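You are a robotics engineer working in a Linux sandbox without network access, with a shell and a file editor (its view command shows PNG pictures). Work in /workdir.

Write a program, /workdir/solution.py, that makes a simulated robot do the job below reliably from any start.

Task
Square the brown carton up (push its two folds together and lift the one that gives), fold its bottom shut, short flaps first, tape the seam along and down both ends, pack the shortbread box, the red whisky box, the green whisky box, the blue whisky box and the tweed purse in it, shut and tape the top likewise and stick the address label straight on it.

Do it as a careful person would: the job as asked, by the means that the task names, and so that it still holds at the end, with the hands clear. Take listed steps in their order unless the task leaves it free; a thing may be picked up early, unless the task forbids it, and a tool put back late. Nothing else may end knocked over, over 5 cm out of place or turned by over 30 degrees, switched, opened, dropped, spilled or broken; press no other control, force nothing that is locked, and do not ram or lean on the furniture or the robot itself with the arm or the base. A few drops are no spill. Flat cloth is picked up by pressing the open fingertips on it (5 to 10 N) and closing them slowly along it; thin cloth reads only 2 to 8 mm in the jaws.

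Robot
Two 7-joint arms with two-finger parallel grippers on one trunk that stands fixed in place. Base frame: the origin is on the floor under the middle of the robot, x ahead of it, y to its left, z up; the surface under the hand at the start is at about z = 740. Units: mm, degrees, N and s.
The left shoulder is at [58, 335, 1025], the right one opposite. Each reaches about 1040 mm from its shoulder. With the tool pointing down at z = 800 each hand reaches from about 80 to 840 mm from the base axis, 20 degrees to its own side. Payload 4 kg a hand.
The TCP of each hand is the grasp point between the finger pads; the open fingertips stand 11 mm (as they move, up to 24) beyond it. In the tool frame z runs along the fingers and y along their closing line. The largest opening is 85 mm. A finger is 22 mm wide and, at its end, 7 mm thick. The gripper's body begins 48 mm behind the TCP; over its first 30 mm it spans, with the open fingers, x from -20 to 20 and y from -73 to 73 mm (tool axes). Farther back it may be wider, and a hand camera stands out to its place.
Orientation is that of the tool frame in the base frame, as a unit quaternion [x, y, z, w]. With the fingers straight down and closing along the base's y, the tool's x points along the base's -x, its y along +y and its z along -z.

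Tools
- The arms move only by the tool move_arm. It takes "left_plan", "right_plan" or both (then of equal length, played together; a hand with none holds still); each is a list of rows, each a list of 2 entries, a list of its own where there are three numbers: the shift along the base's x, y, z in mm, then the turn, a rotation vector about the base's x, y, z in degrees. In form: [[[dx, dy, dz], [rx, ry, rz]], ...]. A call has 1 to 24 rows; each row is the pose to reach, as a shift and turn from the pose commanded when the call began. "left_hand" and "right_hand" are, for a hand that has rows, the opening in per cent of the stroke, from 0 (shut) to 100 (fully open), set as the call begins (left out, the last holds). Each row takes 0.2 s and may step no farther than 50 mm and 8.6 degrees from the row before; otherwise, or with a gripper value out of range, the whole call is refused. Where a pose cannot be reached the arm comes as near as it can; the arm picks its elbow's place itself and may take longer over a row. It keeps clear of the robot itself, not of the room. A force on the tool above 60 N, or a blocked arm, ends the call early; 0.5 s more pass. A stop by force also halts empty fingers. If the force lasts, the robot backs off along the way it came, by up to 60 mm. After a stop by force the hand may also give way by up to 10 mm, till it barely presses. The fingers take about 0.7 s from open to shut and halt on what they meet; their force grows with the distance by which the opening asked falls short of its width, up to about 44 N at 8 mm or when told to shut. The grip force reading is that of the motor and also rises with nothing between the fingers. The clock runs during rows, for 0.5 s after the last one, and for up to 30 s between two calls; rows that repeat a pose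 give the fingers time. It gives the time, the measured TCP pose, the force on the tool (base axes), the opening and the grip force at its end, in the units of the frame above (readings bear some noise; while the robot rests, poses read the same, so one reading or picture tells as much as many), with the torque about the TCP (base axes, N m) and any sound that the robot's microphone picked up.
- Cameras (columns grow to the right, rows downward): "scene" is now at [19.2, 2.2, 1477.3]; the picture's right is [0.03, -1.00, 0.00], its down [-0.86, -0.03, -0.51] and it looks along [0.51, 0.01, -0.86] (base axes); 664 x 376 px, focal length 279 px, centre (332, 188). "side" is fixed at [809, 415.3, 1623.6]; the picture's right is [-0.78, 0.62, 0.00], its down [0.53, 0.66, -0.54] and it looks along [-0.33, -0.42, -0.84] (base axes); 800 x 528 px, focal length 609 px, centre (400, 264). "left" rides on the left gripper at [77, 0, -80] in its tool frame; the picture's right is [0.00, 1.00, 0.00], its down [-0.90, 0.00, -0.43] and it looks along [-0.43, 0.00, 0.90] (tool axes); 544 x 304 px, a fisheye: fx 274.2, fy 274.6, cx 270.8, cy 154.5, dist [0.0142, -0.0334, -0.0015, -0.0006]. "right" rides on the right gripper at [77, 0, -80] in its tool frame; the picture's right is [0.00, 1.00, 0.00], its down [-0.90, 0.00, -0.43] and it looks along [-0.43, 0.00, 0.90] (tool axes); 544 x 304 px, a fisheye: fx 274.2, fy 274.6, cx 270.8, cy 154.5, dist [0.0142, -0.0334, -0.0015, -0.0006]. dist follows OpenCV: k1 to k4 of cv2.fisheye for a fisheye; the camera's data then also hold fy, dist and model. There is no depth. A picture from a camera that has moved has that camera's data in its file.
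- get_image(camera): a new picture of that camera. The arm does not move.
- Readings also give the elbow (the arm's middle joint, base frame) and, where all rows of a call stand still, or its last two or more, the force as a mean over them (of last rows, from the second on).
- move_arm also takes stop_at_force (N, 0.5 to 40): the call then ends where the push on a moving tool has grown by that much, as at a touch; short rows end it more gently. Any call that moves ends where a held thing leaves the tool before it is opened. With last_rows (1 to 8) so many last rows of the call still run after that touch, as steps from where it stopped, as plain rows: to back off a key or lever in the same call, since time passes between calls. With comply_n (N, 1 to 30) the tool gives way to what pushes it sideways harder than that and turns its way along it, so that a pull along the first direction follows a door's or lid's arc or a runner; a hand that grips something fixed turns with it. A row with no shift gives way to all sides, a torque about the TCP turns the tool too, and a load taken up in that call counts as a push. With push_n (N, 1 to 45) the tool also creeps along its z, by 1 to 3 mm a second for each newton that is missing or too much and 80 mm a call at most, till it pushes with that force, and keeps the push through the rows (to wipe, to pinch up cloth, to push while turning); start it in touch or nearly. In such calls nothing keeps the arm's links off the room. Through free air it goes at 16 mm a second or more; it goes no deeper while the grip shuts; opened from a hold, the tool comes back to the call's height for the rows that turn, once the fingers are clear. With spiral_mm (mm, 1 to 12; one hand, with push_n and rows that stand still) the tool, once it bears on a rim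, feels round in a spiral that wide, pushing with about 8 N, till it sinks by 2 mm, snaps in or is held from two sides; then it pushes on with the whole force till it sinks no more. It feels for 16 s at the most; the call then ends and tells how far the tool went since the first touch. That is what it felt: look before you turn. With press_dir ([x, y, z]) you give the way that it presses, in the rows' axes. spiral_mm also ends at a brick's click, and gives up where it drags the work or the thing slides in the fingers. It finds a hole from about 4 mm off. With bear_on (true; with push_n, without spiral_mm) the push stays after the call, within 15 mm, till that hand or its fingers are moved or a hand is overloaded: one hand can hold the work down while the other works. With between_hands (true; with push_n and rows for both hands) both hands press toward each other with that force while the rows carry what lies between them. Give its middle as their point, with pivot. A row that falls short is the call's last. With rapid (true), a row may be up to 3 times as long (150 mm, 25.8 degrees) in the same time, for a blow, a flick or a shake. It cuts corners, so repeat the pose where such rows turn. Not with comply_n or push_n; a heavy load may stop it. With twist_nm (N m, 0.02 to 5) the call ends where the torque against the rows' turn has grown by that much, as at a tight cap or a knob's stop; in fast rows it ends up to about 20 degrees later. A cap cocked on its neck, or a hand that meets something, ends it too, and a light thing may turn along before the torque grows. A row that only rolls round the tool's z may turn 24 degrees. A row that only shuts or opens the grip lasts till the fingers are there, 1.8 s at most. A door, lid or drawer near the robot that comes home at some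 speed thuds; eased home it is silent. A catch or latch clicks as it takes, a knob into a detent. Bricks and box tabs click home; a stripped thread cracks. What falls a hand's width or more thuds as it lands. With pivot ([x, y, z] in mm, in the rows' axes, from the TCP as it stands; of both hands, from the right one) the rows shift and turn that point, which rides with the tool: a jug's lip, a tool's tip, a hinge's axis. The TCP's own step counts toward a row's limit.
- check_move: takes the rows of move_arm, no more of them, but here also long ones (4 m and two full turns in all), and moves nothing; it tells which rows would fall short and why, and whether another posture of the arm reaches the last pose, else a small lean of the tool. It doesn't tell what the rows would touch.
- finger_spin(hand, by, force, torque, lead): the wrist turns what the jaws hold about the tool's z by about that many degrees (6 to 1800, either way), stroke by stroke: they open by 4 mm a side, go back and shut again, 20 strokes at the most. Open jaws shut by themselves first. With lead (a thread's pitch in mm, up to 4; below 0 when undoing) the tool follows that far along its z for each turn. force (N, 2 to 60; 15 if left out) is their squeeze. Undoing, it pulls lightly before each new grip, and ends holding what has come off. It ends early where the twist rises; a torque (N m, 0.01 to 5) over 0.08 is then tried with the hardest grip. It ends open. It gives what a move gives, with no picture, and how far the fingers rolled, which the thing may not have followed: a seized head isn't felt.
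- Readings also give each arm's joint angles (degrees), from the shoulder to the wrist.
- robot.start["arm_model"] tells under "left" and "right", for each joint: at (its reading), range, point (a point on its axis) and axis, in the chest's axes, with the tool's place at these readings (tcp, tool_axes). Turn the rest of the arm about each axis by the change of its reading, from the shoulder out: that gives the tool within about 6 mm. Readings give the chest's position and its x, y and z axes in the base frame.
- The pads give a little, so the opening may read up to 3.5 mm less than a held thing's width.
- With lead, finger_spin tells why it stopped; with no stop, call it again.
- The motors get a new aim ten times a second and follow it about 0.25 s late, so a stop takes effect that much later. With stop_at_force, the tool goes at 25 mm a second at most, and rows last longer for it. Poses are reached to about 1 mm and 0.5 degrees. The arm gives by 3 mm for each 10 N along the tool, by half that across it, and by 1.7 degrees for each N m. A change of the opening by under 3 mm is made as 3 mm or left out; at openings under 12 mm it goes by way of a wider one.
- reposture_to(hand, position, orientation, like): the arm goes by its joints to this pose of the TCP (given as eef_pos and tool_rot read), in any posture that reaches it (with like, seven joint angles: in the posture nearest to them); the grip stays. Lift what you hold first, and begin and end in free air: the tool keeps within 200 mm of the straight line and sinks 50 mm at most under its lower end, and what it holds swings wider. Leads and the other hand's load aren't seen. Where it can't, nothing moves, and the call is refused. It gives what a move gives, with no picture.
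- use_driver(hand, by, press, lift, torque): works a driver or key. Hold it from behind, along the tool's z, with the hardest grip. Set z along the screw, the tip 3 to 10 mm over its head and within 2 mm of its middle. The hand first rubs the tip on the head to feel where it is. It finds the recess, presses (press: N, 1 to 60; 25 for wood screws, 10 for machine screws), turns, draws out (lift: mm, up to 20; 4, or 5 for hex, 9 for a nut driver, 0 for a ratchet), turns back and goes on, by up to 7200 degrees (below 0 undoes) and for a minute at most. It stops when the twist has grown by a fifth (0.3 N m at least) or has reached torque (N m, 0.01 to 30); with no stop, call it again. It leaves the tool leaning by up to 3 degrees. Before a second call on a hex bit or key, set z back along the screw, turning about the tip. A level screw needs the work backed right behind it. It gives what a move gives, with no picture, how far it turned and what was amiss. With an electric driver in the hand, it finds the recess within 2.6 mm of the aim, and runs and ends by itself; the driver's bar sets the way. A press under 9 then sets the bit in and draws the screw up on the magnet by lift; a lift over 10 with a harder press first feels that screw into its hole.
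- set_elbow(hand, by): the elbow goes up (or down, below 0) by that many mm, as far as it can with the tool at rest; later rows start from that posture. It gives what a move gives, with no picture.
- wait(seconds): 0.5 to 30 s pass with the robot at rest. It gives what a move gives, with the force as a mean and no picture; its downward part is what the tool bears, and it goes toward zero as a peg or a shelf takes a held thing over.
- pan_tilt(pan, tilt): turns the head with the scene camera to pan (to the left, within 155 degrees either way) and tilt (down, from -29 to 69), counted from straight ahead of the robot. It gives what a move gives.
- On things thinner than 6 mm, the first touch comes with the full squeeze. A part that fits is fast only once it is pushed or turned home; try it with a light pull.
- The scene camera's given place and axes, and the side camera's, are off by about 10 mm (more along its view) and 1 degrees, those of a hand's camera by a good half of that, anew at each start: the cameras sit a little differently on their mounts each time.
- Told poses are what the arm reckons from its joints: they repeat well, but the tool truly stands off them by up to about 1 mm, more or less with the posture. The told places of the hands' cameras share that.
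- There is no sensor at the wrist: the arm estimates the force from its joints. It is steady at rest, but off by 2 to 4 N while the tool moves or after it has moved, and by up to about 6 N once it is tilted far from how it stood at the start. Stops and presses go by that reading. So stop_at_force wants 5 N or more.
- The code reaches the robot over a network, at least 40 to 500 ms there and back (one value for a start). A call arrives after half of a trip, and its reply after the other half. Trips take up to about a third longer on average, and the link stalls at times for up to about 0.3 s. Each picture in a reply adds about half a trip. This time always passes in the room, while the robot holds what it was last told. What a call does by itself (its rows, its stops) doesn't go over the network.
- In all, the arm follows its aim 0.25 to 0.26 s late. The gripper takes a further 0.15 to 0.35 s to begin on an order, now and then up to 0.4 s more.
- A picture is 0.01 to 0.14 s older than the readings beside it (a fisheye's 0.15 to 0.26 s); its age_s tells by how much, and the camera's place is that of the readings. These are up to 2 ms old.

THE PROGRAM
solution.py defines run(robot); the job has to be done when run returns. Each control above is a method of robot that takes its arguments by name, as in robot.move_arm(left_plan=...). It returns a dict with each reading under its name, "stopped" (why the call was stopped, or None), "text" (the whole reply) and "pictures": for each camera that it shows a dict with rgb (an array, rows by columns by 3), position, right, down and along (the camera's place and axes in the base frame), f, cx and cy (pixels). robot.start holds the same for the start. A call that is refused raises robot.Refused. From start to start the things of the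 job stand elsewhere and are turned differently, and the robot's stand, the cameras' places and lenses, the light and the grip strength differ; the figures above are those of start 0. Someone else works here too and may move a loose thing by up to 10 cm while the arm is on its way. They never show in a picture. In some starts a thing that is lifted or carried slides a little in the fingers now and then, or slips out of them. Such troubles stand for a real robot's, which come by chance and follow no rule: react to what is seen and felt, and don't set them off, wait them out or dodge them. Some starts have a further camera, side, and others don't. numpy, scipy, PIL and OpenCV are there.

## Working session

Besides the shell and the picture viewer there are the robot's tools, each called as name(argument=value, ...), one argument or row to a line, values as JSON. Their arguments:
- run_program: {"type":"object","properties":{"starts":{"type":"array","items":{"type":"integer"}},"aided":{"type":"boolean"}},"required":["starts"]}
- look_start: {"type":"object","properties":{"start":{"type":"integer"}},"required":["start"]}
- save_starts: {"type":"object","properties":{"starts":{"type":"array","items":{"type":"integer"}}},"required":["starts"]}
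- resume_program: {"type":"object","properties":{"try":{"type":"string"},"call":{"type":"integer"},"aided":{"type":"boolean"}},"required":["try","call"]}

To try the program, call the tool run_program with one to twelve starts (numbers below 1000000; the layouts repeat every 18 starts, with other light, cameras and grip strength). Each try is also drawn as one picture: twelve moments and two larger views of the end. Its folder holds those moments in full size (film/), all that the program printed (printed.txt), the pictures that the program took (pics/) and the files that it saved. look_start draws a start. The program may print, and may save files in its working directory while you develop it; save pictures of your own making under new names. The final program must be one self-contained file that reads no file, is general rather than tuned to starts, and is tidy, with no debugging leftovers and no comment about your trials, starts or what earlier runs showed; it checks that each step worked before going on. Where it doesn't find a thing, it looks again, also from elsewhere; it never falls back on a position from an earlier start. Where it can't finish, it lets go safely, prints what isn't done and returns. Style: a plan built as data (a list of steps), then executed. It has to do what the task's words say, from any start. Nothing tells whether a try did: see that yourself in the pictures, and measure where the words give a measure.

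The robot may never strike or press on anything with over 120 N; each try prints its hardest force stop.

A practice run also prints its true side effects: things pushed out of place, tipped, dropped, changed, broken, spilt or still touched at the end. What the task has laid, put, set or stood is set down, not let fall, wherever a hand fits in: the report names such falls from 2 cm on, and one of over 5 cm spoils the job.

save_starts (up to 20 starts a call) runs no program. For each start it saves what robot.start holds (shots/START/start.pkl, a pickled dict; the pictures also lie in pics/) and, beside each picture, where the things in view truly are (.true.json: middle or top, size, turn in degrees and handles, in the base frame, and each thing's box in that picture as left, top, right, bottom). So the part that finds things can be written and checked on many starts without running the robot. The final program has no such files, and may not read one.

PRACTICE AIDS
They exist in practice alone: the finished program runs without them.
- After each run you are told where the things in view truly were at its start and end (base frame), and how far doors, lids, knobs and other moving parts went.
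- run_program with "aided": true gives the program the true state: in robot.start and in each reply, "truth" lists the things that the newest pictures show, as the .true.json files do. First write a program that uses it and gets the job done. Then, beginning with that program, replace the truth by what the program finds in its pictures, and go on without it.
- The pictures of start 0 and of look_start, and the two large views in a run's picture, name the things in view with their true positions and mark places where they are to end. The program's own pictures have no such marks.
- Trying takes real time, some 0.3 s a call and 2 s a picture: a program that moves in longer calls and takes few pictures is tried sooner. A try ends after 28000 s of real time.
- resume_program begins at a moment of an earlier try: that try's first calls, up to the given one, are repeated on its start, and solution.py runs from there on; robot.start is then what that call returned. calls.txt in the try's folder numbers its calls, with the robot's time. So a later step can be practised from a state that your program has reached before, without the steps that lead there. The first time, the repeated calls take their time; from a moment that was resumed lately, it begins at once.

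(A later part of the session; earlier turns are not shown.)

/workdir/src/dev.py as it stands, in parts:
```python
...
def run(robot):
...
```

run_program(
  starts=[3,22,25,26,32,19,24,29],
  aided=true,
)

```text
start 3: the program ran to its end; ended at 1071 s after 538 calls; force stops 0; side effects: parcel back top is still touched; tape gun is still touched; picture: runs/055_start3/film.png
truly, at the start (base frame, mm): brown carton middle [564.0, -60.0, 742.0], turned -97.0 degrees; shortbread box middle [694.0, 136.0, 758.0], turned -95.0 degrees; brown carton inside top [519.0, -54.0, 818.0], turned -97.0 degrees; whisky box middle [513.0, 110.0, 758.0], turned 0.0 degrees; whisky box middle [784.0, -35.0, 758.0], turned 32.0 degrees; whisky box middle [597.0, 207.0, 758.0], turned 163.0 degrees; tweed purse middle [798.0, 201.0, 752.0], turned -124.0 degrees; address label middle [769.0, -447.0, 815.0], turned -97.0 degrees; red tape gun middle [552.0, -400.0, 769.0], turned -7.0 degrees; brown carton back wall middle [546.0, -208.0, 751.0], turned to 178.0 degrees (shut 90.0, open 0.0); brown carton back top flap middle [634.0, -219.0, 751.0], turned to 0.0 degrees (shut 90.0, open 0.0); brown carton back bottom flap middle [458.0, -198.0, 751.0], turned to 0.0 degrees (shut 90.0, open 0.0); white connector middle [527.0, 296.0, 748.0], turned 173.0 degrees; red connector middle [577.0, 290.0, 748.0], turned 173.0 degrees; yellow connector middle [479.0, 302.0, 748.0], turned 173.0 degrees; blue connector middle [626.0, 284.0, 748.0], turned 173.0 degrees
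truly, at the end (base frame, mm): brown carton middle [538.0, -66.0, 792.0], turned 178.0 degrees; tweed purse middle [570.0, 8.0, 795.0], turned -92.0 degrees; address label middle [769.0, -447.0, 815.0], turned -97.0 degrees; brown carton back top flap middle [540.0, 50.0, 843.0], turned to 90.3 degrees (shut 90.0, open 0.0); brown carton back wall middle [541.0, 88.0, 792.0], turned to 90.8 degrees (shut 90.0, open 0.0); red tape gun middle [345.0, 18.0, 955.0], turned -2.0 degrees; brown carton left top flap middle [613.0, 8.0, 839.0], turned to 90.0 degrees (shut 90.0, open 0.0); brown carton right top flap middle [466.0, 14.0, 839.0], turned to 90.0 degrees (shut 90.0, open 0.0); brown carton front top flap middle [539.0, -28.0, 843.0], turned to 90.2 degrees (shut 90.0, open 0.0); brown carton left wall middle [651.0, 7.0, 792.0], turned to 89.2 degrees (shut 90.0, open 0.0); brown carton right wall middle [428.0, 15.0, 792.0], turned to 89.2 degrees (shut 90.0, open 0.0); red connector middle [577.0, 290.0, 748.0], turned 173.0 degrees; white connector middle [527.0, 296.0, 748.0], turned 173.0 degrees; blue connector middle [626.0, 284.0, 748.0], turned 173.0 degrees; yellow connector middle [479.0, 302.0, 748.0], turned 173.0 degrees
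truly, parts that move: brown carton back wall turns from 90 (shut) to 0 (open) degrees: 178 at the start, 46.3 to 178 on the way, 90.8 at the end; brown carton back top flap turns from 90 (shut) to 0 (open) degrees: 0 at the start, -53.8 to 90.3 on the way, 90.3 at the end; brown carton back bottom flap turns from 90 (shut) to 0 (open) degrees: 0 at the start, 0 to 90.3 on the way, 90 at the end; brown carton front bottom flap turns from 90 (shut) to 0 (open) degrees: 0 at the start, 0 to 90.3 on the way, 90 at the end; brown carton left bottom flap turns from 90 (shut) to 0 (open) degrees: 0 at the start, 0 to 144.6 on the way, 89.7 at the end; brown carton left wall turns from 90 (shut) to 0 (open) degrees: 2 at the start, 2 to 95.6 on the way, 89.2 at the end; brown carton front top flap turns from 90 (shut) to 0 (open) degrees: 0 at the start, -60.4 to 90.3 on the way, 90.2 at the end; brown carton left top flap turns from 90 (shut) to 0 (open) degrees: 0 at the start, 0 to 90 on the way, 90 at the end
tape2 TROUBLE the gun does not meet the carton's end [1324, 1035, 1019]

start 22: the program ran to its end; ended at 1026 s after 569 calls; force stops 0; side effects: parcel front top is still touched; tape gun is still touched; picture: runs/055_start22/film.png
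truly, at the start (base frame, mm): brown carton middle [480.0, 131.0, 742.0], turned 4.0 degrees; shortbread box middle [680.0, 500.0, 758.0], turned -70.0 degrees; brown carton inside top [483.0, 87.0, 818.0], turned 4.0 degrees; whisky box middle [317.0, 423.0, 758.0], turned -78.0 degrees; whisky box middle [405.0, 397.0, 758.0], turned -74.0 degrees; whisky box middle [504.0, 387.0, 758.0], turned -80.0 degrees; tweed purse middle [592.0, 363.0, 752.0], turned -105.0 degrees; address label middle [765.0, -155.0, 815.0], turned -64.0 degrees; brown carton left bottom flap middle [450.0, 44.0, 748.0], turned to 0.0 degrees (shut 90.0, open 0.0); blue connector middle [454.0, 547.0, 748.0], turned -176.0 degrees; red connector middle [404.0, 544.0, 748.0], turned -176.0 degrees; brown carton front bottom flap middle [485.0, 43.0, 742.0], turned to 0.0 degrees (shut 90.0, open 0.0); brown carton left wall middle [445.0, 129.0, 748.0], turned to 2.0 degrees (shut 90.0, open 0.0); white connector middle [354.0, 540.0, 748.0], turned -176.0 degrees; red tape gun middle [525.0, -112.0, 769.0], turned 3.0 degrees; yellow connector middle [307.0, 537.0, 748.0], turned -176.0 degrees
truly, at the end (base frame, mm): brown carton middle [416.0, 245.0, 792.0], turned 8.0 degrees; tweed purse middle [460.0, 173.0, 795.0], turned 99.0 degrees; address label middle [765.0, -155.0, 815.0], turned -64.0 degrees; brown carton front top flap middle [422.0, 207.0, 843.0], turned to 90.1 degrees (shut 90.0, open 0.0); red tape gun middle [304.0, 160.0, 1022.0], turned 20.0 degrees; brown carton left top flap middle [354.0, 158.0, 839.0], turned to 89.8 degrees (shut 90.0, open 0.0); brown carton right top flap middle [500.0, 179.0, 839.0], turned to 89.8 degrees (shut 90.0, open 0.0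); brown carton back top flap middle [433.0, 130.0, 843.0], turned to 89.9 degrees (shut 90.0, open 0.0); brown carton left wall middle [317.0, 153.0, 792.0], turned to 89.9 degrees (shut 90.0, open 0.0); brown carton right wall middle [538.0, 185.0, 792.0], turned to 89.9 degrees (shut 90.0, open 0.0); brown carton back wall middle [438.0, 93.0, 792.0], turned to 90.1 degrees (shut 90.0, open 0.0); red connector middle [404.0, 544.0, 748.0], turned -176.0 degrees; white connector middle [354.0, 540.0, 748.0], turned -176.0 degrees; blue connector middle [454.0, 547.0, 748.0], turned -176.0 degrees; yellow connector middle [307.0, 537.0, 748.0], turned -176.0 degrees; leaflet middle [850.0, 183.0, 873.0], turned -87.0 degrees
truly, parts that move: brown carton left bottom flap turns from 90 (shut) to 0 (open) degrees: 0 at the start, 0 to 148.8 on the way, 89.7 at the end; brown carton front bottom flap turns from 90 (shut) to 0 (open) degrees: 0 at the start, 0 to 90.5 on the way, 90 at the end; brown carton left wall turns from 90 (shut) to 0 (open) degrees: 2 at the start, 2 to 100.6 on the way, 89.9 at the end; brown carton left top flap turns from 90 (shut) to 0 (open) degrees: 0 at the start, 0 to 90.4 on the way, 89.8 at the end; brown carton front top flap turns from 90 (shut) to 0 (open) degrees: 0 at the start, -61.2 to 90.3 on the way, 90.1 at the end; brown carton back top flap turns from 90 (shut) to 0 (open) degrees: 0 at the start, -53.6 to 90.3 on the way, 89.9 at the end; brown carton right top flap turns from 90 (shut) to 0 (open) degrees: -0 at the start, -0.1 to 93.7 on the way, 89.8 at the end; brown carton back wall turns from 90 (shut) to 0 (open) degrees: 178 at the start, 45 to 178 on the way, 90.1 at the end
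tape2 TROUBLE stopped in row 21 (right hand): the arm was blocked; the commanded pose is now the measured one [1324, 1034, 998, 308]

start 25: the program ran to its end; ended at 1091 s after 594 calls; force stops 0; side effects: parcel label is still touched; parcel back is still touched; parcel back top is still touched; picture: runs/055_start25/film.png
truly, at the start (base frame, mm): brown carton middle [506.0, -77.0, 742.0], turned -122.0 degrees; shortbread box middle [630.0, 142.0, 758.0], turned -91.0 degrees; brown carton inside top [468.0, -54.0, 818.0], turned -122.0 degrees; whisky box middle [406.0, 213.0, 758.0], turned -94.0 degrees; whisky box middle [519.0, 160.0, 758.0], turned -128.0 degrees; whisky box middle [711.0, 135.0, 758.0], turned 67.0 degrees; tweed purse middle [738.0, -56.0, 752.0], turned -144.0 degrees; address label middle [778.0, -406.0, 815.0], turned -106.0 degrees; red connector middle [504.0, 308.0, 748.0], turned 175.0 degrees; white connector middle [454.0, 313.0, 748.0], turned 175.0 degrees; blue connector middle [554.0, 303.0, 748.0], turned 175.0 degrees; yellow connector middle [407.0, 317.0, 748.0], turned 175.0 degrees; brown carton back top flap middle [503.0, -252.0, 751.0], turned to 0.0 degrees (shut 90.0, open 0.0); brown carton back wall middle [427.0, -205.0, 751.0], turned to 178.0 degrees (shut 90.0, open 0.0); brown carton right top flap middle [481.0, -279.0, 744.0], turned to -0.0 degrees (shut 90.0, open 0.0); brown carton right wall middle [409.0, -235.0, 744.0], turned to 2.0 degrees (shut 90.0, open 0.0)
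truly, at the end (base frame, mm): brown carton middle [574.0, 151.0, 792.0], turned -47.0 degrees; address label middle [489.0, 81.0, 870.0], turned 43.0 degrees; brown carton back top flap middle [491.0, 71.0, 843.0], turned to 90.2 degrees (shut 90.0, open 0.0); brown carton left top flap middle [469.0, 152.0, 839.0], turned to 89.9 degrees (shut 90.0, open 0.0); brown carton right top flap middle [568.0, 43.0, 839.0], turned to 89.9 degrees (shut 90.0, open 0.0); brown carton front top flap middle [546.0, 125.0, 843.0], turned to 90.2 degrees (shut 90.0, open 0.0); brown carton back wall middle [462.0, 45.0, 792.0], turned to 91.1 degrees (shut 90.0, open 0.0); brown carton left wall middle [442.0, 180.0, 792.0], turned to 88.9 degrees (shut 90.0, open 0.0); brown carton right wall middle [594.0, 15.0, 792.0], turned to 88.9 degrees (shut 90.0, open 0.0); brown carton back bottom flap middle [491.0, 71.0, 742.0], turned to 90.0 degrees (shut 90.0, open 0.0); red connector middle [504.0, 308.0, 748.0], turned 175.0 degrees; white connector middle [454.0, 313.0, 748.0], turned 175.0 degrees; blue connector middle [554.0, 303.0, 748.0], turned 175.0 degrees; yellow connector middle [407.0, 317.0, 748.0], turned 175.0 degrees; leaflet middle [902.0, -126.0, 873.0], turned -95.0 degrees; red tape gun middle [491.0, -397.0, 769.0], turned -5.0 degrees
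truly, parts that move: brown carton back top flap turns from 90 (shut) to 0 (open) degrees: 0 at the start, -60.6 to 90.3 on the way, 90.2 at the end; brown carton back wall turns from 90 (shut) to 0 (open) degrees: 178 at the start, 47.1 to 178 on the way, 91.1 at the end; brown carton right top flap turns from 90 (shut) to 0 (open) degrees: -0 at the start, -0 to 90 on the way, 89.9 at the end; brown carton right wall turns from 90 (shut) to 0 (open) degrees: 2 at the start, 2 to 132.9 on the way, 88.9 at the end; brown carton back bottom flap turns from 90 (shut) to 0 (open) degrees: 0 at the start, 0 to 90.3 on the way, 90 at the end; brown carton front top flap turns from 90 (shut) to 0 (open) degrees: 0 at the start, -52.6 to 90.3 on the way, 90.2 at the end; brown carton right bottom flap turns from 90 (shut) to 0 (open) degrees: -0 at the start, -0 to 141.2 on the way, 89.7 at the end; brown carton front bottom flap turns from 90 (shut) to 0 (open) degrees: 0 at the start, 0 to 90.3 on the way, 90 at the end
stick TROUBLE the right hand fell short [1324, 1149, 277, 308]

start 26: the program ran to its end; ended at 912 s after 499 calls; force stops 0; side effects: gift malt red was dropped, not set down; whisky box was let fall 18 cm into its place; picture: runs/055_start26/film.png
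truly, at the start (base frame, mm): brown carton middle [507.0, 77.0, 742.0], turned -111.0 degrees; shortbread box middle [706.0, -25.0, 758.0], turned -172.0 degrees; brown carton inside top [465.0, 93.0, 818.0], turned -111.0 degrees; whisky box middle [372.0, 222.0, 758.0], turned 84.0 degrees; whisky box middle [474.0, 318.0, 758.0], turned -120.0 degrees; whisky box middle [642.0, 304.0, 758.0], turned -123.0 degrees; tweed purse middle [772.0, 371.0, 752.0], turned 23.0 degrees; address label middle [796.0, -270.0, 815.0], turned -91.0 degrees; brown carton back wall middle [453.0, -63.0, 751.0], turned to 178.0 degrees (shut 90.0, open 0.0); white connector middle [479.0, 462.0, 748.0], turned 174.0 degrees; brown carton right wall middle [441.0, -96.0, 744.0], turned to 2.0 degrees (shut 90.0, open 0.0); red connector middle [529.0, 457.0, 748.0], turned 174.0 degrees; brown carton back top flap middle [536.0, -94.0, 751.0], turned to 0.0 degrees (shut 90.0, open 0.0); yellow connector middle [431.0, 467.0, 748.0], turned 174.0 degrees; brown carton back bottom flap middle [370.0, -31.0, 751.0], turned to 0.0 degrees (shut 90.0, open 0.0); brown carton right top flap middle [520.0, -126.0, 744.0], turned to -0.0 degrees (shut 90.0, open 0.0)
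truly, at the end (base frame, mm): brown carton middle [402.0, 37.0, 792.0], turned 12.0 degrees; shortbread box middle [365.0, -33.0, 765.0], turned -86.0 degrees; whisky box middle [457.0, -27.0, 765.0], turned -78.0 degrees; whisky box middle [450.0, -27.0, 801.0], turned 101.0 degrees; whisky box middle [379.0, -46.0, 801.0], turned 100.0 degrees; tweed purse middle [443.0, -29.0, 833.0], turned -80.0 degrees; address label middle [796.0, -270.0, 815.0], turned -91.0 degrees; brown carton back top flap middle [429.0, -91.0, 874.0], turned to 36.2 degrees (shut 90.0, open 0.0); brown carton front top flap middle [406.0, 19.0, 876.0], turned to 29.9 degrees (shut 90.0, open 0.0); brown carton left top flap middle [346.0, -54.0, 842.0], turned to 85.9 degrees (shut 90.0, open 0.0); brown carton right top flap middle [490.0, -22.0, 843.0], turned to 84.9 degrees (shut 90.0, open 0.0); brown carton back wall middle [434.0, -113.0, 793.0], turned to 89.7 degrees (shut 90.0, open 0.0); brown carton left wall middle [309.0, -62.0, 793.0], turned to 90.3 degrees (shut 90.0, open 0.0); brown carton back bottom flap middle [426.0, -76.0, 742.0], turned to 89.8 degrees (shut 90.0, open 0.0); brown carton right wall middle [527.0, -14.0, 793.0], turned to 90.3 degrees (shut 90.0, open 0.0); brown carton front bottom flap middle [410.0, -1.0, 742.0], turned to 89.8 degrees (shut 90.0, open 0.0)
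truly, parts that move: brown carton back wall turns from 90 (shut) to 0 (open) degrees: 178 at the start, 45 to 178 on the way, 89.7 at the end; brown carton right wall turns from 90 (shut) to 0 (open) degrees: 2 at the start, 2 to 135 on the way, 90.3 at the end; brown carton back top flap turns from 90 (shut) to 0 (open) degrees: 0 at the start, -49.7 to 80.2 on the way, 36.2 at the end; brown carton back bottom flap turns from 90 (shut) to 0 (open) degrees: 0 at the start, 0 to 90.4 on the way, 89.8 at the end; brown carton right top flap turns from 90 (shut) to 0 (open) degrees: -0 at the start, -1.4 to 88.8 on the way, 84.9 at the end; brown carton right bottom flap turns from 90 (shut) to 0 (open) degrees: -0 at the start, -0 to 145.2 on the way, 89.7 at the end; brown carton front bottom flap turns from 90 (shut) to 0 (open) degrees: 0 at the start, 0 to 90.4 on the way, 89.8 at the end; brown carton left bottom flap turns from 90 (shut) to 0 (open) degrees: 0 at the start, 0 to 141.4 on the way, 89.7 at the end
shut2 TROUBLE the right hand fell short [1324, 900, 308]

start 32: the program crashed; ended at 399 s after 200 calls; force stops 0; side effects: none; picture: runs/055_start32/film.png
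truly, at the start (base frame, mm): brown carton middle [482.0, 162.0, 742.0], turned -51.0 degrees; shortbread box middle [742.0, 459.0, 758.0], turned -78.0 degrees; brown carton inside top [447.0, 134.0, 818.0], turned -51.0 degrees; whisky box middle [373.0, 352.0, 758.0], turned 95.0 degrees; whisky box middle [511.0, 377.0, 758.0], turned -44.0 degrees; whisky box middle [647.0, 376.0, 758.0], turned -37.0 degrees; tweed purse middle [750.0, 201.0, 752.0], turned 32.0 degrees; address label middle [842.0, -158.0, 815.0], turned -102.0 degrees; blue connector middle [489.0, 526.0, 748.0], turned -174.0 degrees; red connector middle [439.0, 520.0, 748.0], turned -174.0 degrees; white connector middle [390.0, 514.0, 748.0], turned -174.0 degrees; brown carton front bottom flap middle [413.0, 105.0, 742.0], turned to 0.0 degrees (shut 90.0, open 0.0); brown carton left bottom flap middle [394.0, 135.0, 748.0], turned to 0.0 degrees (shut 90.0, open 0.0); brown carton back bottom flap middle [508.0, -10.0, 751.0], turned to 0.0 degrees (shut 90.0, open 0.0); yellow connector middle [342.0, 509.0, 748.0], turned -174.0 degrees; brown carton left wall middle [459.0, 189.0, 748.0], turned to 2.0 degrees (shut 90.0, open 0.0)
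truly, at the end (base frame, mm): brown carton middle [439.0, 168.0, 866.0], turned -162.0 degrees; shortbread box middle [742.0, 459.0, 758.0], turned -78.0 degrees; brown carton inside top [463.0, 95.0, 911.0], turned -162.0 degrees; whisky box middle [373.0, 352.0, 758.0], turned 95.0 degrees; whisky box middle [511.0, 377.0, 758.0], turned -44.0 degrees; whisky box middle [647.0, 376.0, 758.0], turned -37.0 degrees; tweed purse middle [750.0, 201.0, 752.0], turned 32.0 degrees; address label middle [842.0, -158.0, 815.0], turned -102.0 degrees; brown carton front bottom flap middle [448.0, 139.0, 941.0], turned to 51.6 degrees (shut 90.0, open 0.0); oak stave middle [596.0, -296.0, 815.0], turned 6.0 degrees; brown carton back bottom flap middle [472.0, 47.0, 943.0], turned to 48.3 degrees (shut 90.0, open 0.0); red tape gun middle [610.0, -150.0, 769.0], turned 9.0 degrees; brown carton left bottom flap middle [530.0, 118.0, 914.0], turned to 88.6 degrees (shut 90.0, open 0.0); brown carton right bottom flap middle [390.0, 70.0, 914.0], turned to 88.5 degrees (shut 90.0, open 0.0); oak stave middle [601.0, -333.0, 815.0], turned 6.0 degrees; oak stave middle [660.0, -289.0, 815.0], turned 6.0 degrees
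truly, parts that move: brown carton front bottom flap turns from 90 (shut) to 0 (open) degrees: 0 at the start, 0 to 88.5 on the way, 51.6 at the end; brown carton left bottom flap turns from 90 (shut) to 0 (open) degrees: 0 at the start, 0 to 142.7 on the way, 88.6 at the end; brown carton back bottom flap turns from 90 (shut) to 0 (open) degrees: 0 at the start, 0 to 83.5 on the way, 48.3 at the end; brown carton left wall turns from 90 (shut) to 0 (open) degrees: 2 at the start, 2 to 96.7 on the way, 87.9 at the end; brown carton back wall turns from 90 (shut) to 0 (open) degrees: 178 at the start, 45 to 178 on the way, 92.1 at the end; brown carton back top flap turns from 90 (shut) to 0 (open) degrees: 0 at the start, -0.6 to 0.6 on the way, -0.6 at the end; brown carton front top flap turns from 90 (shut) to 0 (open) degrees: 0 at the start, -1 to 2.1 on the way, 2.1 at the end; brown carton left top flap turns from 90 (shut) to 0 (open) degrees: 0 at the start, 0 to 0 on the way, 0 at the end
Traceback (most recent call last):
  File "solution.py", line 1324, in run
    try: f(job, *args); break
         ~^^^^^^^^^^^^
  File "solution.py", line 942, in take_gun
    self.travel("right", raised(grasp, 90), grasp, then=taping[0])
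                                                        ~~~~~~^^^
IndexError: index 0 is out of bounds for axis 0 with size 0

start 19: the program ran to its end; ended at 1118 s after 523 calls; force stops 0; side effects: parcel is still touched; parcel front top is still touched; tape gun is still touched; picture: runs/055_start19/film.png
truly, at the start (base frame, mm): brown carton middle [442.0, 50.0, 742.0], turned -95.0 degrees; shortbread box middle [674.0, 105.0, 758.0], turned 13.0 degrees; brown carton inside top [397.0, 54.0, 818.0], turned -95.0 degrees; whisky box middle [348.0, 270.0, 758.0], turned -96.0 degrees; whisky box middle [417.0, 263.0, 758.0], turned -94.0 degrees; whisky box middle [487.0, 257.0, 758.0], turned -97.0 degrees; tweed purse middle [627.0, 5.0, 752.0], turned -96.0 degrees; address label middle [657.0, -332.0, 815.0], turned -95.0 degrees; brown carton back top flap middle [516.0, -108.0, 751.0], turned to 0.0 degrees (shut 90.0, open 0.0); brown carton back wall middle [428.0, -99.0, 751.0], turned to 178.0 degrees (shut 90.0, open 0.0); red tape gun middle [438.0, -291.0, 769.0], turned -5.0 degrees; brown carton front top flap middle [530.0, 42.0, 742.0], turned to 0.0 degrees (shut 90.0, open 0.0); brown carton back bottom flap middle [339.0, -91.0, 751.0], turned to 0.0 degrees (shut 90.0, open 0.0); brown carton left top flap middle [529.0, 77.0, 748.0], turned to 0.0 degrees (shut 90.0, open 0.0); brown carton left wall middle [445.0, 85.0, 748.0], turned to 2.0 degrees (shut 90.0, open 0.0); label stand middle [683.0, -334.0, 777.0], turned -95.0 degrees
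truly, at the end (base frame, mm): brown carton middle [413.0, 176.0, 792.0], turned 3.0 degrees; tweed purse middle [442.0, 100.0, 794.0], turned 93.0 degrees; address label middle [657.0, -332.0, 815.0], turned -95.0 degrees; brown carton front top flap middle [415.0, 138.0, 843.0], turned to 89.8 degrees (shut 90.0, open 0.0); red tape gun middle [440.0, 135.0, 963.0], turned 44.0 degrees; brown carton left top flap middle [345.0, 95.0, 839.0], turned to 89.7 degrees (shut 90.0, open 0.0); brown carton right top flap middle [492.0, 103.0, 839.0], turned to 89.7 degrees (shut 90.0, open 0.0); brown carton back top flap middle [422.0, 61.0, 843.0], turned to 89.8 degrees (shut 90.0, open 0.0); brown carton left wall middle [307.0, 92.0, 792.0], turned to 89.4 degrees (shut 90.0, open 0.0); brown carton right wall middle [530.0, 106.0, 792.0], turned to 89.4 degrees (shut 90.0, open 0.0); brown carton back wall middle [424.0, 23.0, 792.0], turned to 90.6 degrees (shut 90.0, open 0.0); red connector middle [446.0, 400.0, 748.0], turned 175.0 degrees; white connector middle [396.0, 405.0, 748.0], turned 175.0 degrees; blue connector middle [496.0, 396.0, 748.0], turned 175.0 degrees; yellow connector middle [348.0, 409.0, 748.0], turned 175.0 degrees
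truly, parts that move: brown carton back top flap turns from 90 (shut) to 0 (open) degrees: 0 at the start, -59.7 to 90.3 on the way, 89.8 at the end; brown carton back wall turns from 90 (shut) to 0 (open) degrees: 178 at the start, 45 to 178 on the way, 90.6 at the end; brown carton front top flap turns from 90 (shut) to 0 (open) degrees: 0 at the start, -54.8 to 90.3 on the way, 89.8 at the end; brown carton back bottom flap turns from 90 (shut) to 0 (open) degrees: 0 at the start, 0 to 90.3 on the way, 90 at the end; brown carton left top flap turns from 90 (shut) to 0 (open) degrees: 0 at the start, 0 to 93.5 on the way, 89.7 at the end; brown carton left wall turns from 90 (shut) to 0 (open) degrees: 2 at the start, 2 to 96.9 on the way, 89.4 at the end; brown carton front bottom flap turns from 90 (shut) to 0 (open) degrees: 0 at the start, 0 to 90.4 on the way, 90 at the end; brown carton right bottom flap turns from 90 (shut) to 0 (open) degrees: -0 at the start, -0 to 136.5 on the way, 89.7 at the end
tape2 TROUBLE stopped in row 24 (right hand): the arm was blocked; the commanded pose is now the measured one [1324, 1032, 1001, 998, 308]

start 24: the program ran to its end; ended at 470 s after 228 calls; force stops 0; side effects: parcel back bottom is still touched; parcel front bottom is still touched; tape gun is still touched; picture: runs/055_start24/film.png
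truly, at the start (base frame, mm): brown carton middle [448.0, 8.0, 742.0], turned -90.0 degrees; shortbread box middle [636.0, 251.0, 758.0], turned 98.0 degrees; brown carton inside top [404.0, 8.0, 818.0], turned -90.0 degrees; whisky box middle [360.0, 249.0, 758.0], turned 66.0 degrees; whisky box middle [452.0, 199.0, 758.0], turned -78.0 degrees; whisky box middle [534.0, 253.0, 758.0], turned -87.0 degrees; tweed purse middle [789.0, 277.0, 752.0], turned 38.0 degrees; address label middle [749.0, -342.0, 815.0], turned -99.0 degrees; red connector middle [469.0, 361.0, 748.0], turned -180.0 degrees; white connector middle [419.0, 361.0, 748.0], turned -180.0 degrees; blue connector middle [519.0, 361.0, 748.0], turned -180.0 degrees; yellow connector middle [371.0, 361.0, 748.0], turned -180.0 degrees; brown carton back wall middle [447.0, -142.0, 751.0], turned to 178.0 degrees (shut 90.0, open 0.0); brown carton back top flap middle [536.0, -143.0, 751.0], turned to 0.0 degrees (shut 90.0, open 0.0); brown carton left wall middle [448.0, 43.0, 748.0], turned to 2.0 degrees (shut 90.0, open 0.0); brown carton back bottom flap middle [359.0, -142.0, 751.0], turned to 0.0 degrees (shut 90.0, open 0.0)
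truly, at the end (base frame, mm): brown carton middle [428.0, 96.0, 866.0], turned -170.0 degrees; shortbread box middle [636.0, 251.0, 758.0], turned 98.0 degrees; brown carton inside top [442.0, 21.0, 911.0], turned -170.0 degrees; whisky box middle [360.0, 249.0, 758.0], turned 66.0 degrees; whisky box middle [451.0, 220.0, 758.0], turned -87.0 degrees; whisky box middle [534.0, 253.0, 758.0], turned -87.0 degrees; tweed purse middle [789.0, 277.0, 752.0], turned 38.0 degrees; address label middle [749.0, -342.0, 815.0], turned -99.0 degrees; brown carton right bottom flap middle [368.0, 7.0, 913.0], turned to 90.0 degrees (shut 90.0, open 0.0); brown carton right wall middle [330.0, 0.0, 866.0], turned to 88.6 degrees (shut 90.0, open 0.0); brown carton back bottom flap middle [446.0, -18.0, 917.0], turned to 90.3 degrees (shut 90.0, open 0.0); brown carton front bottom flap middle [435.0, 59.0, 917.0], turned to 90.3 degrees (shut 90.0, open 0.0); red tape gun middle [716.0, 37.0, 991.0], turned 174.0 degrees; brown carton back wall middle [453.0, -55.0, 866.0], turned to 91.4 degrees (shut 90.0, open 0.0); brown carton left bottom flap middle [513.0, 35.0, 913.0], turned to 90.0 degrees (shut 90.0, open 0.0); brown carton right top flap middle [330.0, 1.0, 782.0], turned to 0.0 degrees (shut 90.0, open 0.0)
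truly, parts that move: brown carton back wall turns from 90 (shut) to 0 (open) degrees: 178 at the start, 45 to 178 on the way, 91.4 at the end; brown carton back top flap turns from 90 (shut) to 0 (open) degrees: 0 at the start, -0.1 to 2.2 on the way, 1.4 at the end; brown carton left wall turns from 90 (shut) to 0 (open) degrees: 2 at the start, 2 to 96.4 on the way, 88.6 at the end; brown carton back bottom flap turns from 90 (shut) to 0 (open) degrees: 0 at the start, 0 to 90.3 on the way, 90.3 at the end; brown carton front top flap turns from 90 (shut) to 0 (open) degrees: 0 at the start, -0.5 to 1.6 on the way, 1 at the end; brown carton left top flap turns from 90 (shut) to 0 (open) degrees: 0 at the start, 0 to 0 on the way, 0 at the end; brown carton front bottom flap turns from 90 (shut) to 0 (open) degrees: 0 at the start, 0 to 90.3 on the way, 90.3 at the end; brown carton left bottom flap turns from 90 (shut) to 0 (open) degrees: 0 at the start, 0 to 144.8 on the way, 90 at the end
tape1 TROUBLE the right hand fell short [1324, 1023, 308]

start 29: the program ran to its end; ended at 546 s after 257 calls; force stops 0; side effects: parcel front bottom is still touched; tape gun is still touched; picture: runs/055_start29/film.png
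truly, at the start (base frame, mm): brown carton middle [479.0, 141.0, 742.0], turned -90.0 degrees; shortbread box middle [685.0, 18.0, 758.0], turned -166.0 degrees; brown carton inside top [435.0, 141.0, 818.0], turned -90.0 degrees; whisky box middle [340.0, 303.0, 758.0], turned -85.0 degrees; whisky box middle [424.0, 339.0, 758.0], turned -84.0 degrees; whisky box middle [491.0, 332.0, 758.0], turned -94.0 degrees; tweed purse middle [683.0, 195.0, 752.0], turned -112.0 degrees; address label middle [739.0, -281.0, 815.0], turned -70.0 degrees; brown carton back wall middle [479.0, -9.0, 751.0], turned to 178.0 degrees (shut 90.0, open 0.0); red tape gun middle [497.0, -211.0, 769.0], turned -10.0 degrees; brown carton back bottom flap middle [390.0, -9.0, 751.0], turned to 0.0 degrees (shut 90.0, open 0.0); brown carton left wall middle [479.0, 176.0, 748.0], turned to 2.0 degrees (shut 90.0, open 0.0); brown carton left bottom flap middle [394.0, 176.0, 748.0], turned to 0.0 degrees (shut 90.0, open 0.0); brown carton back top flap middle [568.0, -9.0, 751.0], turned to 0.0 degrees (shut 90.0, open 0.0); brown carton left top flap middle [564.0, 176.0, 748.0], turned to 0.0 degrees (shut 90.0, open 0.0); red connector middle [437.0, 474.0, 748.0], turned -178.0 degrees
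truly, at the end (base frame, mm): brown carton middle [373.0, 78.0, 866.0], turned -148.0 degrees; shortbread box middle [685.0, 18.0, 758.0], turned -166.0 degrees; brown carton inside top [414.0, 14.0, 911.0], turned -148.0 degrees; whisky box middle [340.0, 303.0, 758.0], turned -85.0 degrees; whisky box middle [424.0, 339.0, 758.0], turned -84.0 degrees; whisky box middle [491.0, 332.0, 758.0], turned -94.0 degrees; tweed purse middle [683.0, 195.0, 752.0], turned -112.0 degrees; address label middle [739.0, -281.0, 815.0], turned -70.0 degrees; brown carton front bottom flap middle [393.0, 46.0, 917.0], turned to 90.4 degrees (shut 90.0, open 0.0); brown carton left bottom flap middle [474.0, 53.0, 911.0], turned to 93.0 degrees (shut 90.0, open 0.0); red tape gun middle [271.0, -50.0, 1027.0], turned 33.0 degrees; brown carton back bottom flap middle [431.0, -22.0, 917.0], turned to 90.0 degrees (shut 90.0, open 0.0); brown carton left wall middle [507.0, 72.0, 866.0], turned to 88.2 degrees (shut 90.0, open 0.0); brown carton right bottom flap middle [351.0, -28.0, 912.0], turned to 91.3 degrees (shut 90.0, open 0.0); brown carton back wall middle [452.0, -54.0, 866.0], turned to 91.8 degrees (shut 90.0, open 0.0); brown carton front top flap middle [373.0, 79.0, 778.0], turned to -1.0 degrees (shut 90.0, open 0.0)
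truly, parts that move: brown carton back wall turns from 90 (shut) to 0 (open) degrees: 178 at the start, 45 to 178 on the way, 91.8 at the end; brown carton back bottom flap turns from 90 (shut) to 0 (open) degrees: 0 at the start, 0 to 90.4 on the way, 90 at the end; brown carton left wall turns from 90 (shut) to 0 (open) degrees: 2 at the start, 2 to 97.1 on the way, 88.2 at the end; brown carton left bottom flap turns from 90 (shut) to 0 (open) degrees: 0 at the start, 0 to 142.9 on the way, 93 at the end; brown carton back top flap turns from 90 (shut) to 0 (open) degrees: 0 at the start, 0 to 2 on the way, 2 at the end; brown carton left top flap turns from 90 (shut) to 0 (open) degrees: 0 at the start, 0 to 0 on the way, 0 at the end; brown carton front bottom flap turns from 90 (shut) to 0 (open) degrees: 0 at the start, 0 to 90.5 on the way, 90.4 at the end; brown carton right bottom flap turns from 90 (shut) to 0 (open) degrees: -0 at the start, -0 to 140.5 on the way, 91.3 at the end
tape1 TROUBLE the gun does not meet the carton's end [1324, 1035, 1019]
```

```bash
cd /workdir; for s in 3 22 19 24 29; do echo "--- $s"; cat runs/055_start$s/out.txt | sed 's/ from call//; s/ t=[0-9.]*//; s/== //' | tr '\n' ' ' | cut -c1-1500; echo; done
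```

```text
--- 3
survey 0 square 33 bottomup 68 short1 87 carton off -6,2 2; lengthwise 103 place (135, 90, -3, 36) 24 [8, 20, 27, 36] carton off -5,4 4; long1 142 gun1 157 carton off -1,-9 0; gun off -1,-9 -1; ready1 176 carton off 1,14 3; the carton has moved; held gun [-15.   -7.1   3. ] tape1 210 wall 121 3.0 [124.7 -39.2] wall 118.0 -1.6 [122.6 -39.2] wall -120.4 3.8 [-122.8  -11.2] wall -116.6 1.9 [-122.   -12.8] wall -114.6 1.3 [-121.4  -13.1] wall -112.6 1.1 [-120.2  -13.5] wall -110.6 -0.7 [-118.1  -13.2] [-116.4  -48. ] [-6.4  1.7  0.4] 22.8 back1 239 check1 247 onside 250 upright 269 spread 288 pack1 304 pack2 330 red whisky box off -1,19 -4; pack3 353 pack4 377 pack5 401 shut2 423 place2 448 place (155, 125, 5, 20) 24 [8, 20, 27, 36] gun2 467 ready2 485 held gun [-7.  -5.9  1.7] tape2 505 wall 121 5.9 [122.  -38.7] wall 116.0 1.7 [121.  -39.9] wall 114.0 0.7 [121.1 -41.3] wall -121.9 4.8 [-125.2  -15.1] wall -117.1 3.1 [-122.8  -16.4] wall -114.0 2.5 [-120.9  -16.9] wall -111.6 2.6 [-118.2  -16.6] wall -109.0 2.3 [-116.6  -17.5] wall -106.7 1.5 [-113.9  -16.9] 

--- 22
survey 0 square 40 flat off 4,-13 12; bottomup 111 carton off 1,-20 0; short1 130 lengthwise 147 place (135, -55, 20, 36) 21 [8, 20, 27, 36] long1 185 gun1 199 carton off 3,-9 -1; ready1 218 held gun [-1.4 -3.1  0.3] tape1 244 wall 121 5.7 [122.9 -39.5] wall 116.0 0.7 [121.3 -41.4] wall -121.7 4.4 [-125.3  -14.8] wall -117.3 0.9 [-124.5  -15.8] [-123.5  -50.4] [-2.4 -2.3 -3.2] 22.4 back1 272 check1 282 onside 285 carton off -5,4 2; upright 302 spread 319 pack1 335 pack2 359 pack3 382 pack4 404 pack5 426 shut2 449 place2 474 place (155, 30, 4, 20) 19 [8, 20, 27, 36] gun2 493 ready2 514 held gun [ 0.1 -2.6  0.2] tape2 538 wall 121 3.8 [123.4 -37.7] wall 117.2 0.4 [122.8 -38.1] 

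--- 19
survey 0 square 36 bottomup 71 short1 89 lengthwise 107 place (135, -5, 20, 36) 15 [8, 20, 27, 36] long1 145 carton off 9,4 0; gun1 161 carton off -5,2 -3; gun off -1,-10 -1; ready1 181 held gun [ 1.1 -2.3  1. ] tape1 203 wall 121 4.4 [123.2 -38.9] wall 116.6 1.1 [121.4 -39.6] wall 114.6 -0.9 [120.5 -40. ] wall -122.5 4.3 [-124.2  -16.8] wall -118.2 -0.2 [-123.2  -17.4] [-122.7  -52.7] [-3.1 -2.6 -3.2] 22.0 back1 230 check1 240 onside 243 upright 263 spread 280 pack1 294 pack2 319 pack3 344 pack4 367 pack5 390 shut2 413 place2 440 place (155, 125, 12, 27) 18 [8, 20, 27, 36] gun2 459 ready2 480 held gun [ 2.3 -1.3  1.1] tape2 500 wall 121 4.1 [124.7 -38.7] wall 116.9 0.2 [124.3 -39.9] 

--- 24
survey 0 square 35 bottomup 81 short1 99 lengthwise 116 place (135, 55, 12, 36) 24 [8, 20, 27, 36] long1 154 gun1 168 carton off -4,11 -1; gun off -18,60 27; the gun has moved; ready1 199 held gun [-42.6 -19.1   4.5] tape1 221 

--- 29
survey 0 square 34 bottomup 81 short1 100 lengthwise 116 place (135, -55, 20, 36) 23 [8, 20, 27, 36] long1 155 gun1 170 carton off 3,-7 0; gun off -43,-20 -12; the gun has moved; ready1 200 held gun [ 1.1 -2.2  1.7] tape1 225 wall 121 4.7 [122.5 -38.8] wall 116.3 1.1 [120.5 -40.6] wall 114.3 -0.6 [119.8 -41.3] wall -123.2 4.1 [-124.6  -35.3] wall -119.1 4.4 [-120.   -34.1] wall -114.7 3.6 [-115.9  -34.1] wall -111.1 2.5 [-112.   -33.7] wall -108.7 4.0 [-109.8  -33.5] wall -104.6 4.6 [-105.4  -33.3] 
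```

```bash
cd /workdir && cat > lg.sh <<'E'
#!/bin/bash
# lg.sh run[.start] from_call to_call [width] [goods]
r=${1%.*}; s='*'; [[ $1 == *.* ]] && s=${1#*.}
if [ -z "$5" ]; then f='s/ [swt]\[[^ ]*//g; s/ [BFLR][bt]-?[0-9]+//g; s/ [BR]w[0-9]+//g'; elif [ $5 = g ]; then f='s/ G\[[^ ]*//g; s/ [BFLR][btw]-?[0-9]+//g'; else f='s/ [swtG]\[[^ ]*//g'; fi
awk -v a=$2 -v b=$3 '$1>=a && $1<=b && $1 ~ /^[0-9]+$/' runs/$(printf %03d $r)_start$s/log.txt | sed -E "s/ q .*//; $f" | cut -c1-${4:-170}
E
echo 24; ./lg.sh 55.24 168 226; echo 3;  ./lg.sh 55.3 166 212
```

```text
24
168 l431,81,1042 F0,0,-2 w0 r458,-59,1044 F2,2,-2 w0 C[428,97,866]y-170t90 Lw89 
175 l431,81,1042 F0,0,-2 w0 r458,-59,1044 F2,2,-2 w42 C[428,97,866]y-170t90 Lw89 
176 l431,81,1042 F0,-1,-2 w0 r780,-361,984 F-4,4,1 w42 C[428,97,866]y-170t90 Lw89 
177 l431,81,1042 F0,0,-2 w0 r578,-270,874 F3,4,0 w42 C[428,97,866]y-170t90 G[509,-345,769]y27t0 Lw89 
178 l431,81,1042 F0,0,-1 w0 r480,-352,863 F3,0,0 w42 C[428,97,866]y-170t90 G[509,-345,769]y27t0 
188 l431,81,1042 F0,0,-1 w0 r480,-351,863 F3,0,0 w42 C[428,97,866]y-170t90 G[509,-345,769]y27t0 
189 l431,81,1042 F0,0,-1 w0 r498,-209,874 F1,2,-1 w42 C[428,97,866]y-170t90 G[509,-345,769]y27t0 Lw89 
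190 l431,81,1042 F0,-1,-1 w0 r467,-385,863 F0,-1,0 w42 C[428,97,866]y-170t90 G[509,-345,769]y27t0 
194 l431,81,1042 F0,-1,-1 w0 r468,-385,773 F0,-4,1 w42 C[428,97,866]y-170t90 G[509,-345,769]y27t0 
195 l431,81,1042 F0,0,-1 w0 r468,-384,773 F0,-3,-1 w22 C[428,97,866]y-170t90 G[509,-345,769]y26t0 
199 l432,81,1042 F0,0,-1 w0 r447,-364,874 F-1,-1,-5 w22 C[428,97,866]y-170t90 G[486,-325,835]y27t29 
203 l431,81,1042 F0,0,-1 w0 r443,-244,941 F2,1,-6 w22 C[428,97,866]y-170t90 G[479,-187,903]y42t46 Lw89 
204 l431,81,1042 F0,0,-1 w0 r482,-184,941 F2,4,-6 w22 C[428,97,866]y-170t90 G[537,-151,898]y18t75 Lw89 
205 l432,81,1042 F0,0,-1 w0 r585,-232,1081 F2,8,-6 w22 C[428,97,866]y-170t90 G[626,-204,1020]y50t116 Lw89 
206 l431,81,1042 F-1,0,-1 w0 r540,-67,1200 F2,3,-7 w22 C[428,97,866]y-170t90 G[545,-9,1151]y104t132 Lw89 
207 l432,81,1042 F1,-1,-1 w0 r579,-22,1211 F2,4,-8 w22 C[428,97,866]y-170t90 G[591,18,1149]y100t116 Lw89 
208 l432,81,1042 F1,-1,0 w0 r652,-105,1085 F1,7,-5 w22 C[428,97,866]y-170t90 G[611,-54,1048]y143t121 Lw89 
209 l432,81,1042 F1,-1,0 w0 r770,-77,1128 F-1,4,-7 w22 C[428,97,866]y-170t90 G[749,-21,1082]y128t124 Lw89 
210 l431,81,1042 F1,-1,0 w0 r733,-32,1082 F0,6,-6 w22 C[428,97,866]y-170t90 G[715,21,1031]y128t126 Lw89 
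211 l432,80,1042 F1,0,0 w71 r733,-32,1081 F0,5,-6 w22 C[428,97,866]y-170t90 G[715,21,1031]y128t126 Lw89 
212 l604,-92,1182 F0,-1,0 w70 r733,-32,1081 F0,4,-6 w22 C[428,97,866]y-170t90 G[715,21,1031]y128t126 Lw89 
213 l366,8,1016 F0,1,-1 w70 r733,-32,1081 F0,4,-5 w22 C[428,97,866]y-170t90 G[715,21,1031]y128t126 
217 l367,8,941 F1,0,8 w72 r733,-32,1081 F1,4,-6 w22 C[428,97,866]y-170t90 G[715,21,1031]y128t126 
218 l368,8,933 F1,2,16 w75 r733,-32,1081 F1,4,-6 w22 C[428,97,866]y-170t90 G[715,21,1031]y128t126 
225 l368,8,932 F0,1,17 w76 r748,23,1058 F4,2,-7 w22 C[428,96,866]y-170t90 G[716,38,991]y174t98 ['right hand out of reach, approached as far as the arm can: row 6 (row 6: 
3
166 l530,49,1044 F-1,-4,-1 w0 r456,-413,936 F0,0,2 w43 C[503,-105,866]y-10t90 G[552,-407,769]y-8t0 
167 l530,49,1044 F-1,-4,-1 w0 r495,-410,863 F-1,-1,2 w43 C[503,-105,866]y-10t90 G[552,-407,769]y-8t0 
171 l530,49,1044 F0,-3,-1 w0 r495,-416,773 F-4,2,3 w43 C[503,-105,866]y-10t90 G[552,-407,769]y-8t0 
172 l530,48,1044 F0,-3,-1 w0 r495,-416,773 F-3,0,0 w22 C[503,-105,866]y-10t90 G[552,-407,769]y-8t0 
176 l530,48,1044 F0,-4,0 w0 r476,-396,873 F-2,0,-4 w22 C[503,-105,866]y-10t90 G[533,-386,853]y-8t13 
180 l530,48,1044 F0,-4,0 w0 r530,-255,906 F0,0,-4 w22 C[503,-105,866]y-10t90 G[588,-273,896]y-34t31 Lw90 
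181 l530,48,1044 F0,-4,1 w0 r664,-253,969 F-1,1,-1 w22 C[503,-105,866]y-10t90 G[708,-296,962]y-62t34 Lw90 
182 l530,48,1044 F0,-3,0 w0 r656,-181,1040 F-1,0,-2 w22 C[503,-105,866]y-10t90 G[693,-217,1002]y-64t57 Lw90 
183 l530,48,1044 F0,-3,0 w0 r643,-160,1177 F-1,1,-2 w22 C[503,-105,866]y-10t90 G[669,-169,1120]y-53t84 Lw90 
184 l530,49,1044 F0,-4,0 w0 r614,-147,1182 F-1,2,-1 w22 C[503,-105,866]y-10t90 G[636,-144,1122]y27t93 Lw90 
185 l530,48,1044 F0,-4,0 w0 r579,-146,1201 F0,2,-3 w22 C[503,-105,866]y-10t90 G[595,-126,1143]y98t105 Lw90 
186 l530,48,1044 F0,-4,0 w0 r594,-176,1241 F-3,0,-1 w22 C[503,-105,866]y-10t90 G[607,-154,1182]y106t106 Lw90 
187 l530,48,1044 F0,-4,0 w0 r692,-200,1033 F-2,1,-1 w22 C[508,-92,866]y-7t90 G[687,-193,969]y163t87 Lw89 
188 l530,49,1044 F0,-4,0 w0 r772,-180,1081 F-2,2,-1 w22 C[508,-92,866]y-7t90 G[763,-156,1023]y142t103 Lw89 
189 l530,48,1044 F0,-4,0 w70 r772,-180,1081 F-2,1,-1 w22 C[508,-92,866]y-7t90 G[763,-156,1023]y143t103 Lw89 
190 l439,-16,1017 F2,-1,1 w70 r772,-180,1081 F-1,1,0 w22 C[508,-92,866]y-7t90 G[763,-156,1023]y143t103 Lw89 
197 l439,-16,1017 F2,-1,1 w70 r639,-192,1125 F-1,0,-2 w22 C[508,-92,866]y-7t90 G[646,-181,1063]y143t94 Lw89 
198 l439,-16,1017 F2,-1,1 w70 r586,-129,1201 F-1,0,-1 w22 C[508,-92,866]y-7t90 G[600,-108,1142]y102t104 Lw89 
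199 l439,-16,1017 F1,-2,1 w70 r623,-202,1146 F-1,1,0 w22 C[508,-92,866]y-7t90 G[652,-202,1089]y-19t88 Lw89 
200 l439,-16,1017 F1,-3,0 w70 r781,-153,1081 F-1,2,0 w22 C[508,-92,866]y-7t90 G[771,-129,1023]y146t103 Lw89 
201 l439,-16,1017 F1,-3,0 w70 r781,-153,1081 F-1,2,0 w22 C[508,-92,866]y-7t90 G[771,-129,1022]y146t103 Lw89 
202 l440,-6,1017 F1,-4,0 w70 r781,-153,1081 F-1,2,-1 w22 C[508,-92,866]y-7t90 G[771,-129,1022]y146t103 Lw89 
206 l440,-8,943 F0,-3,10 w72 r781,-153,1081 F-1,2,-1 w22 C[508,-93,866]y-7t90 G[771,-129,1022]y146t103 Lw89 
207 l440,-8,936 F0,-3,15 w71 r780,-153,1081 F-1,2,-1 w22 C[508,-93,866]y-7t90 G[770,-129,1023]y146t103 Lw89 
```

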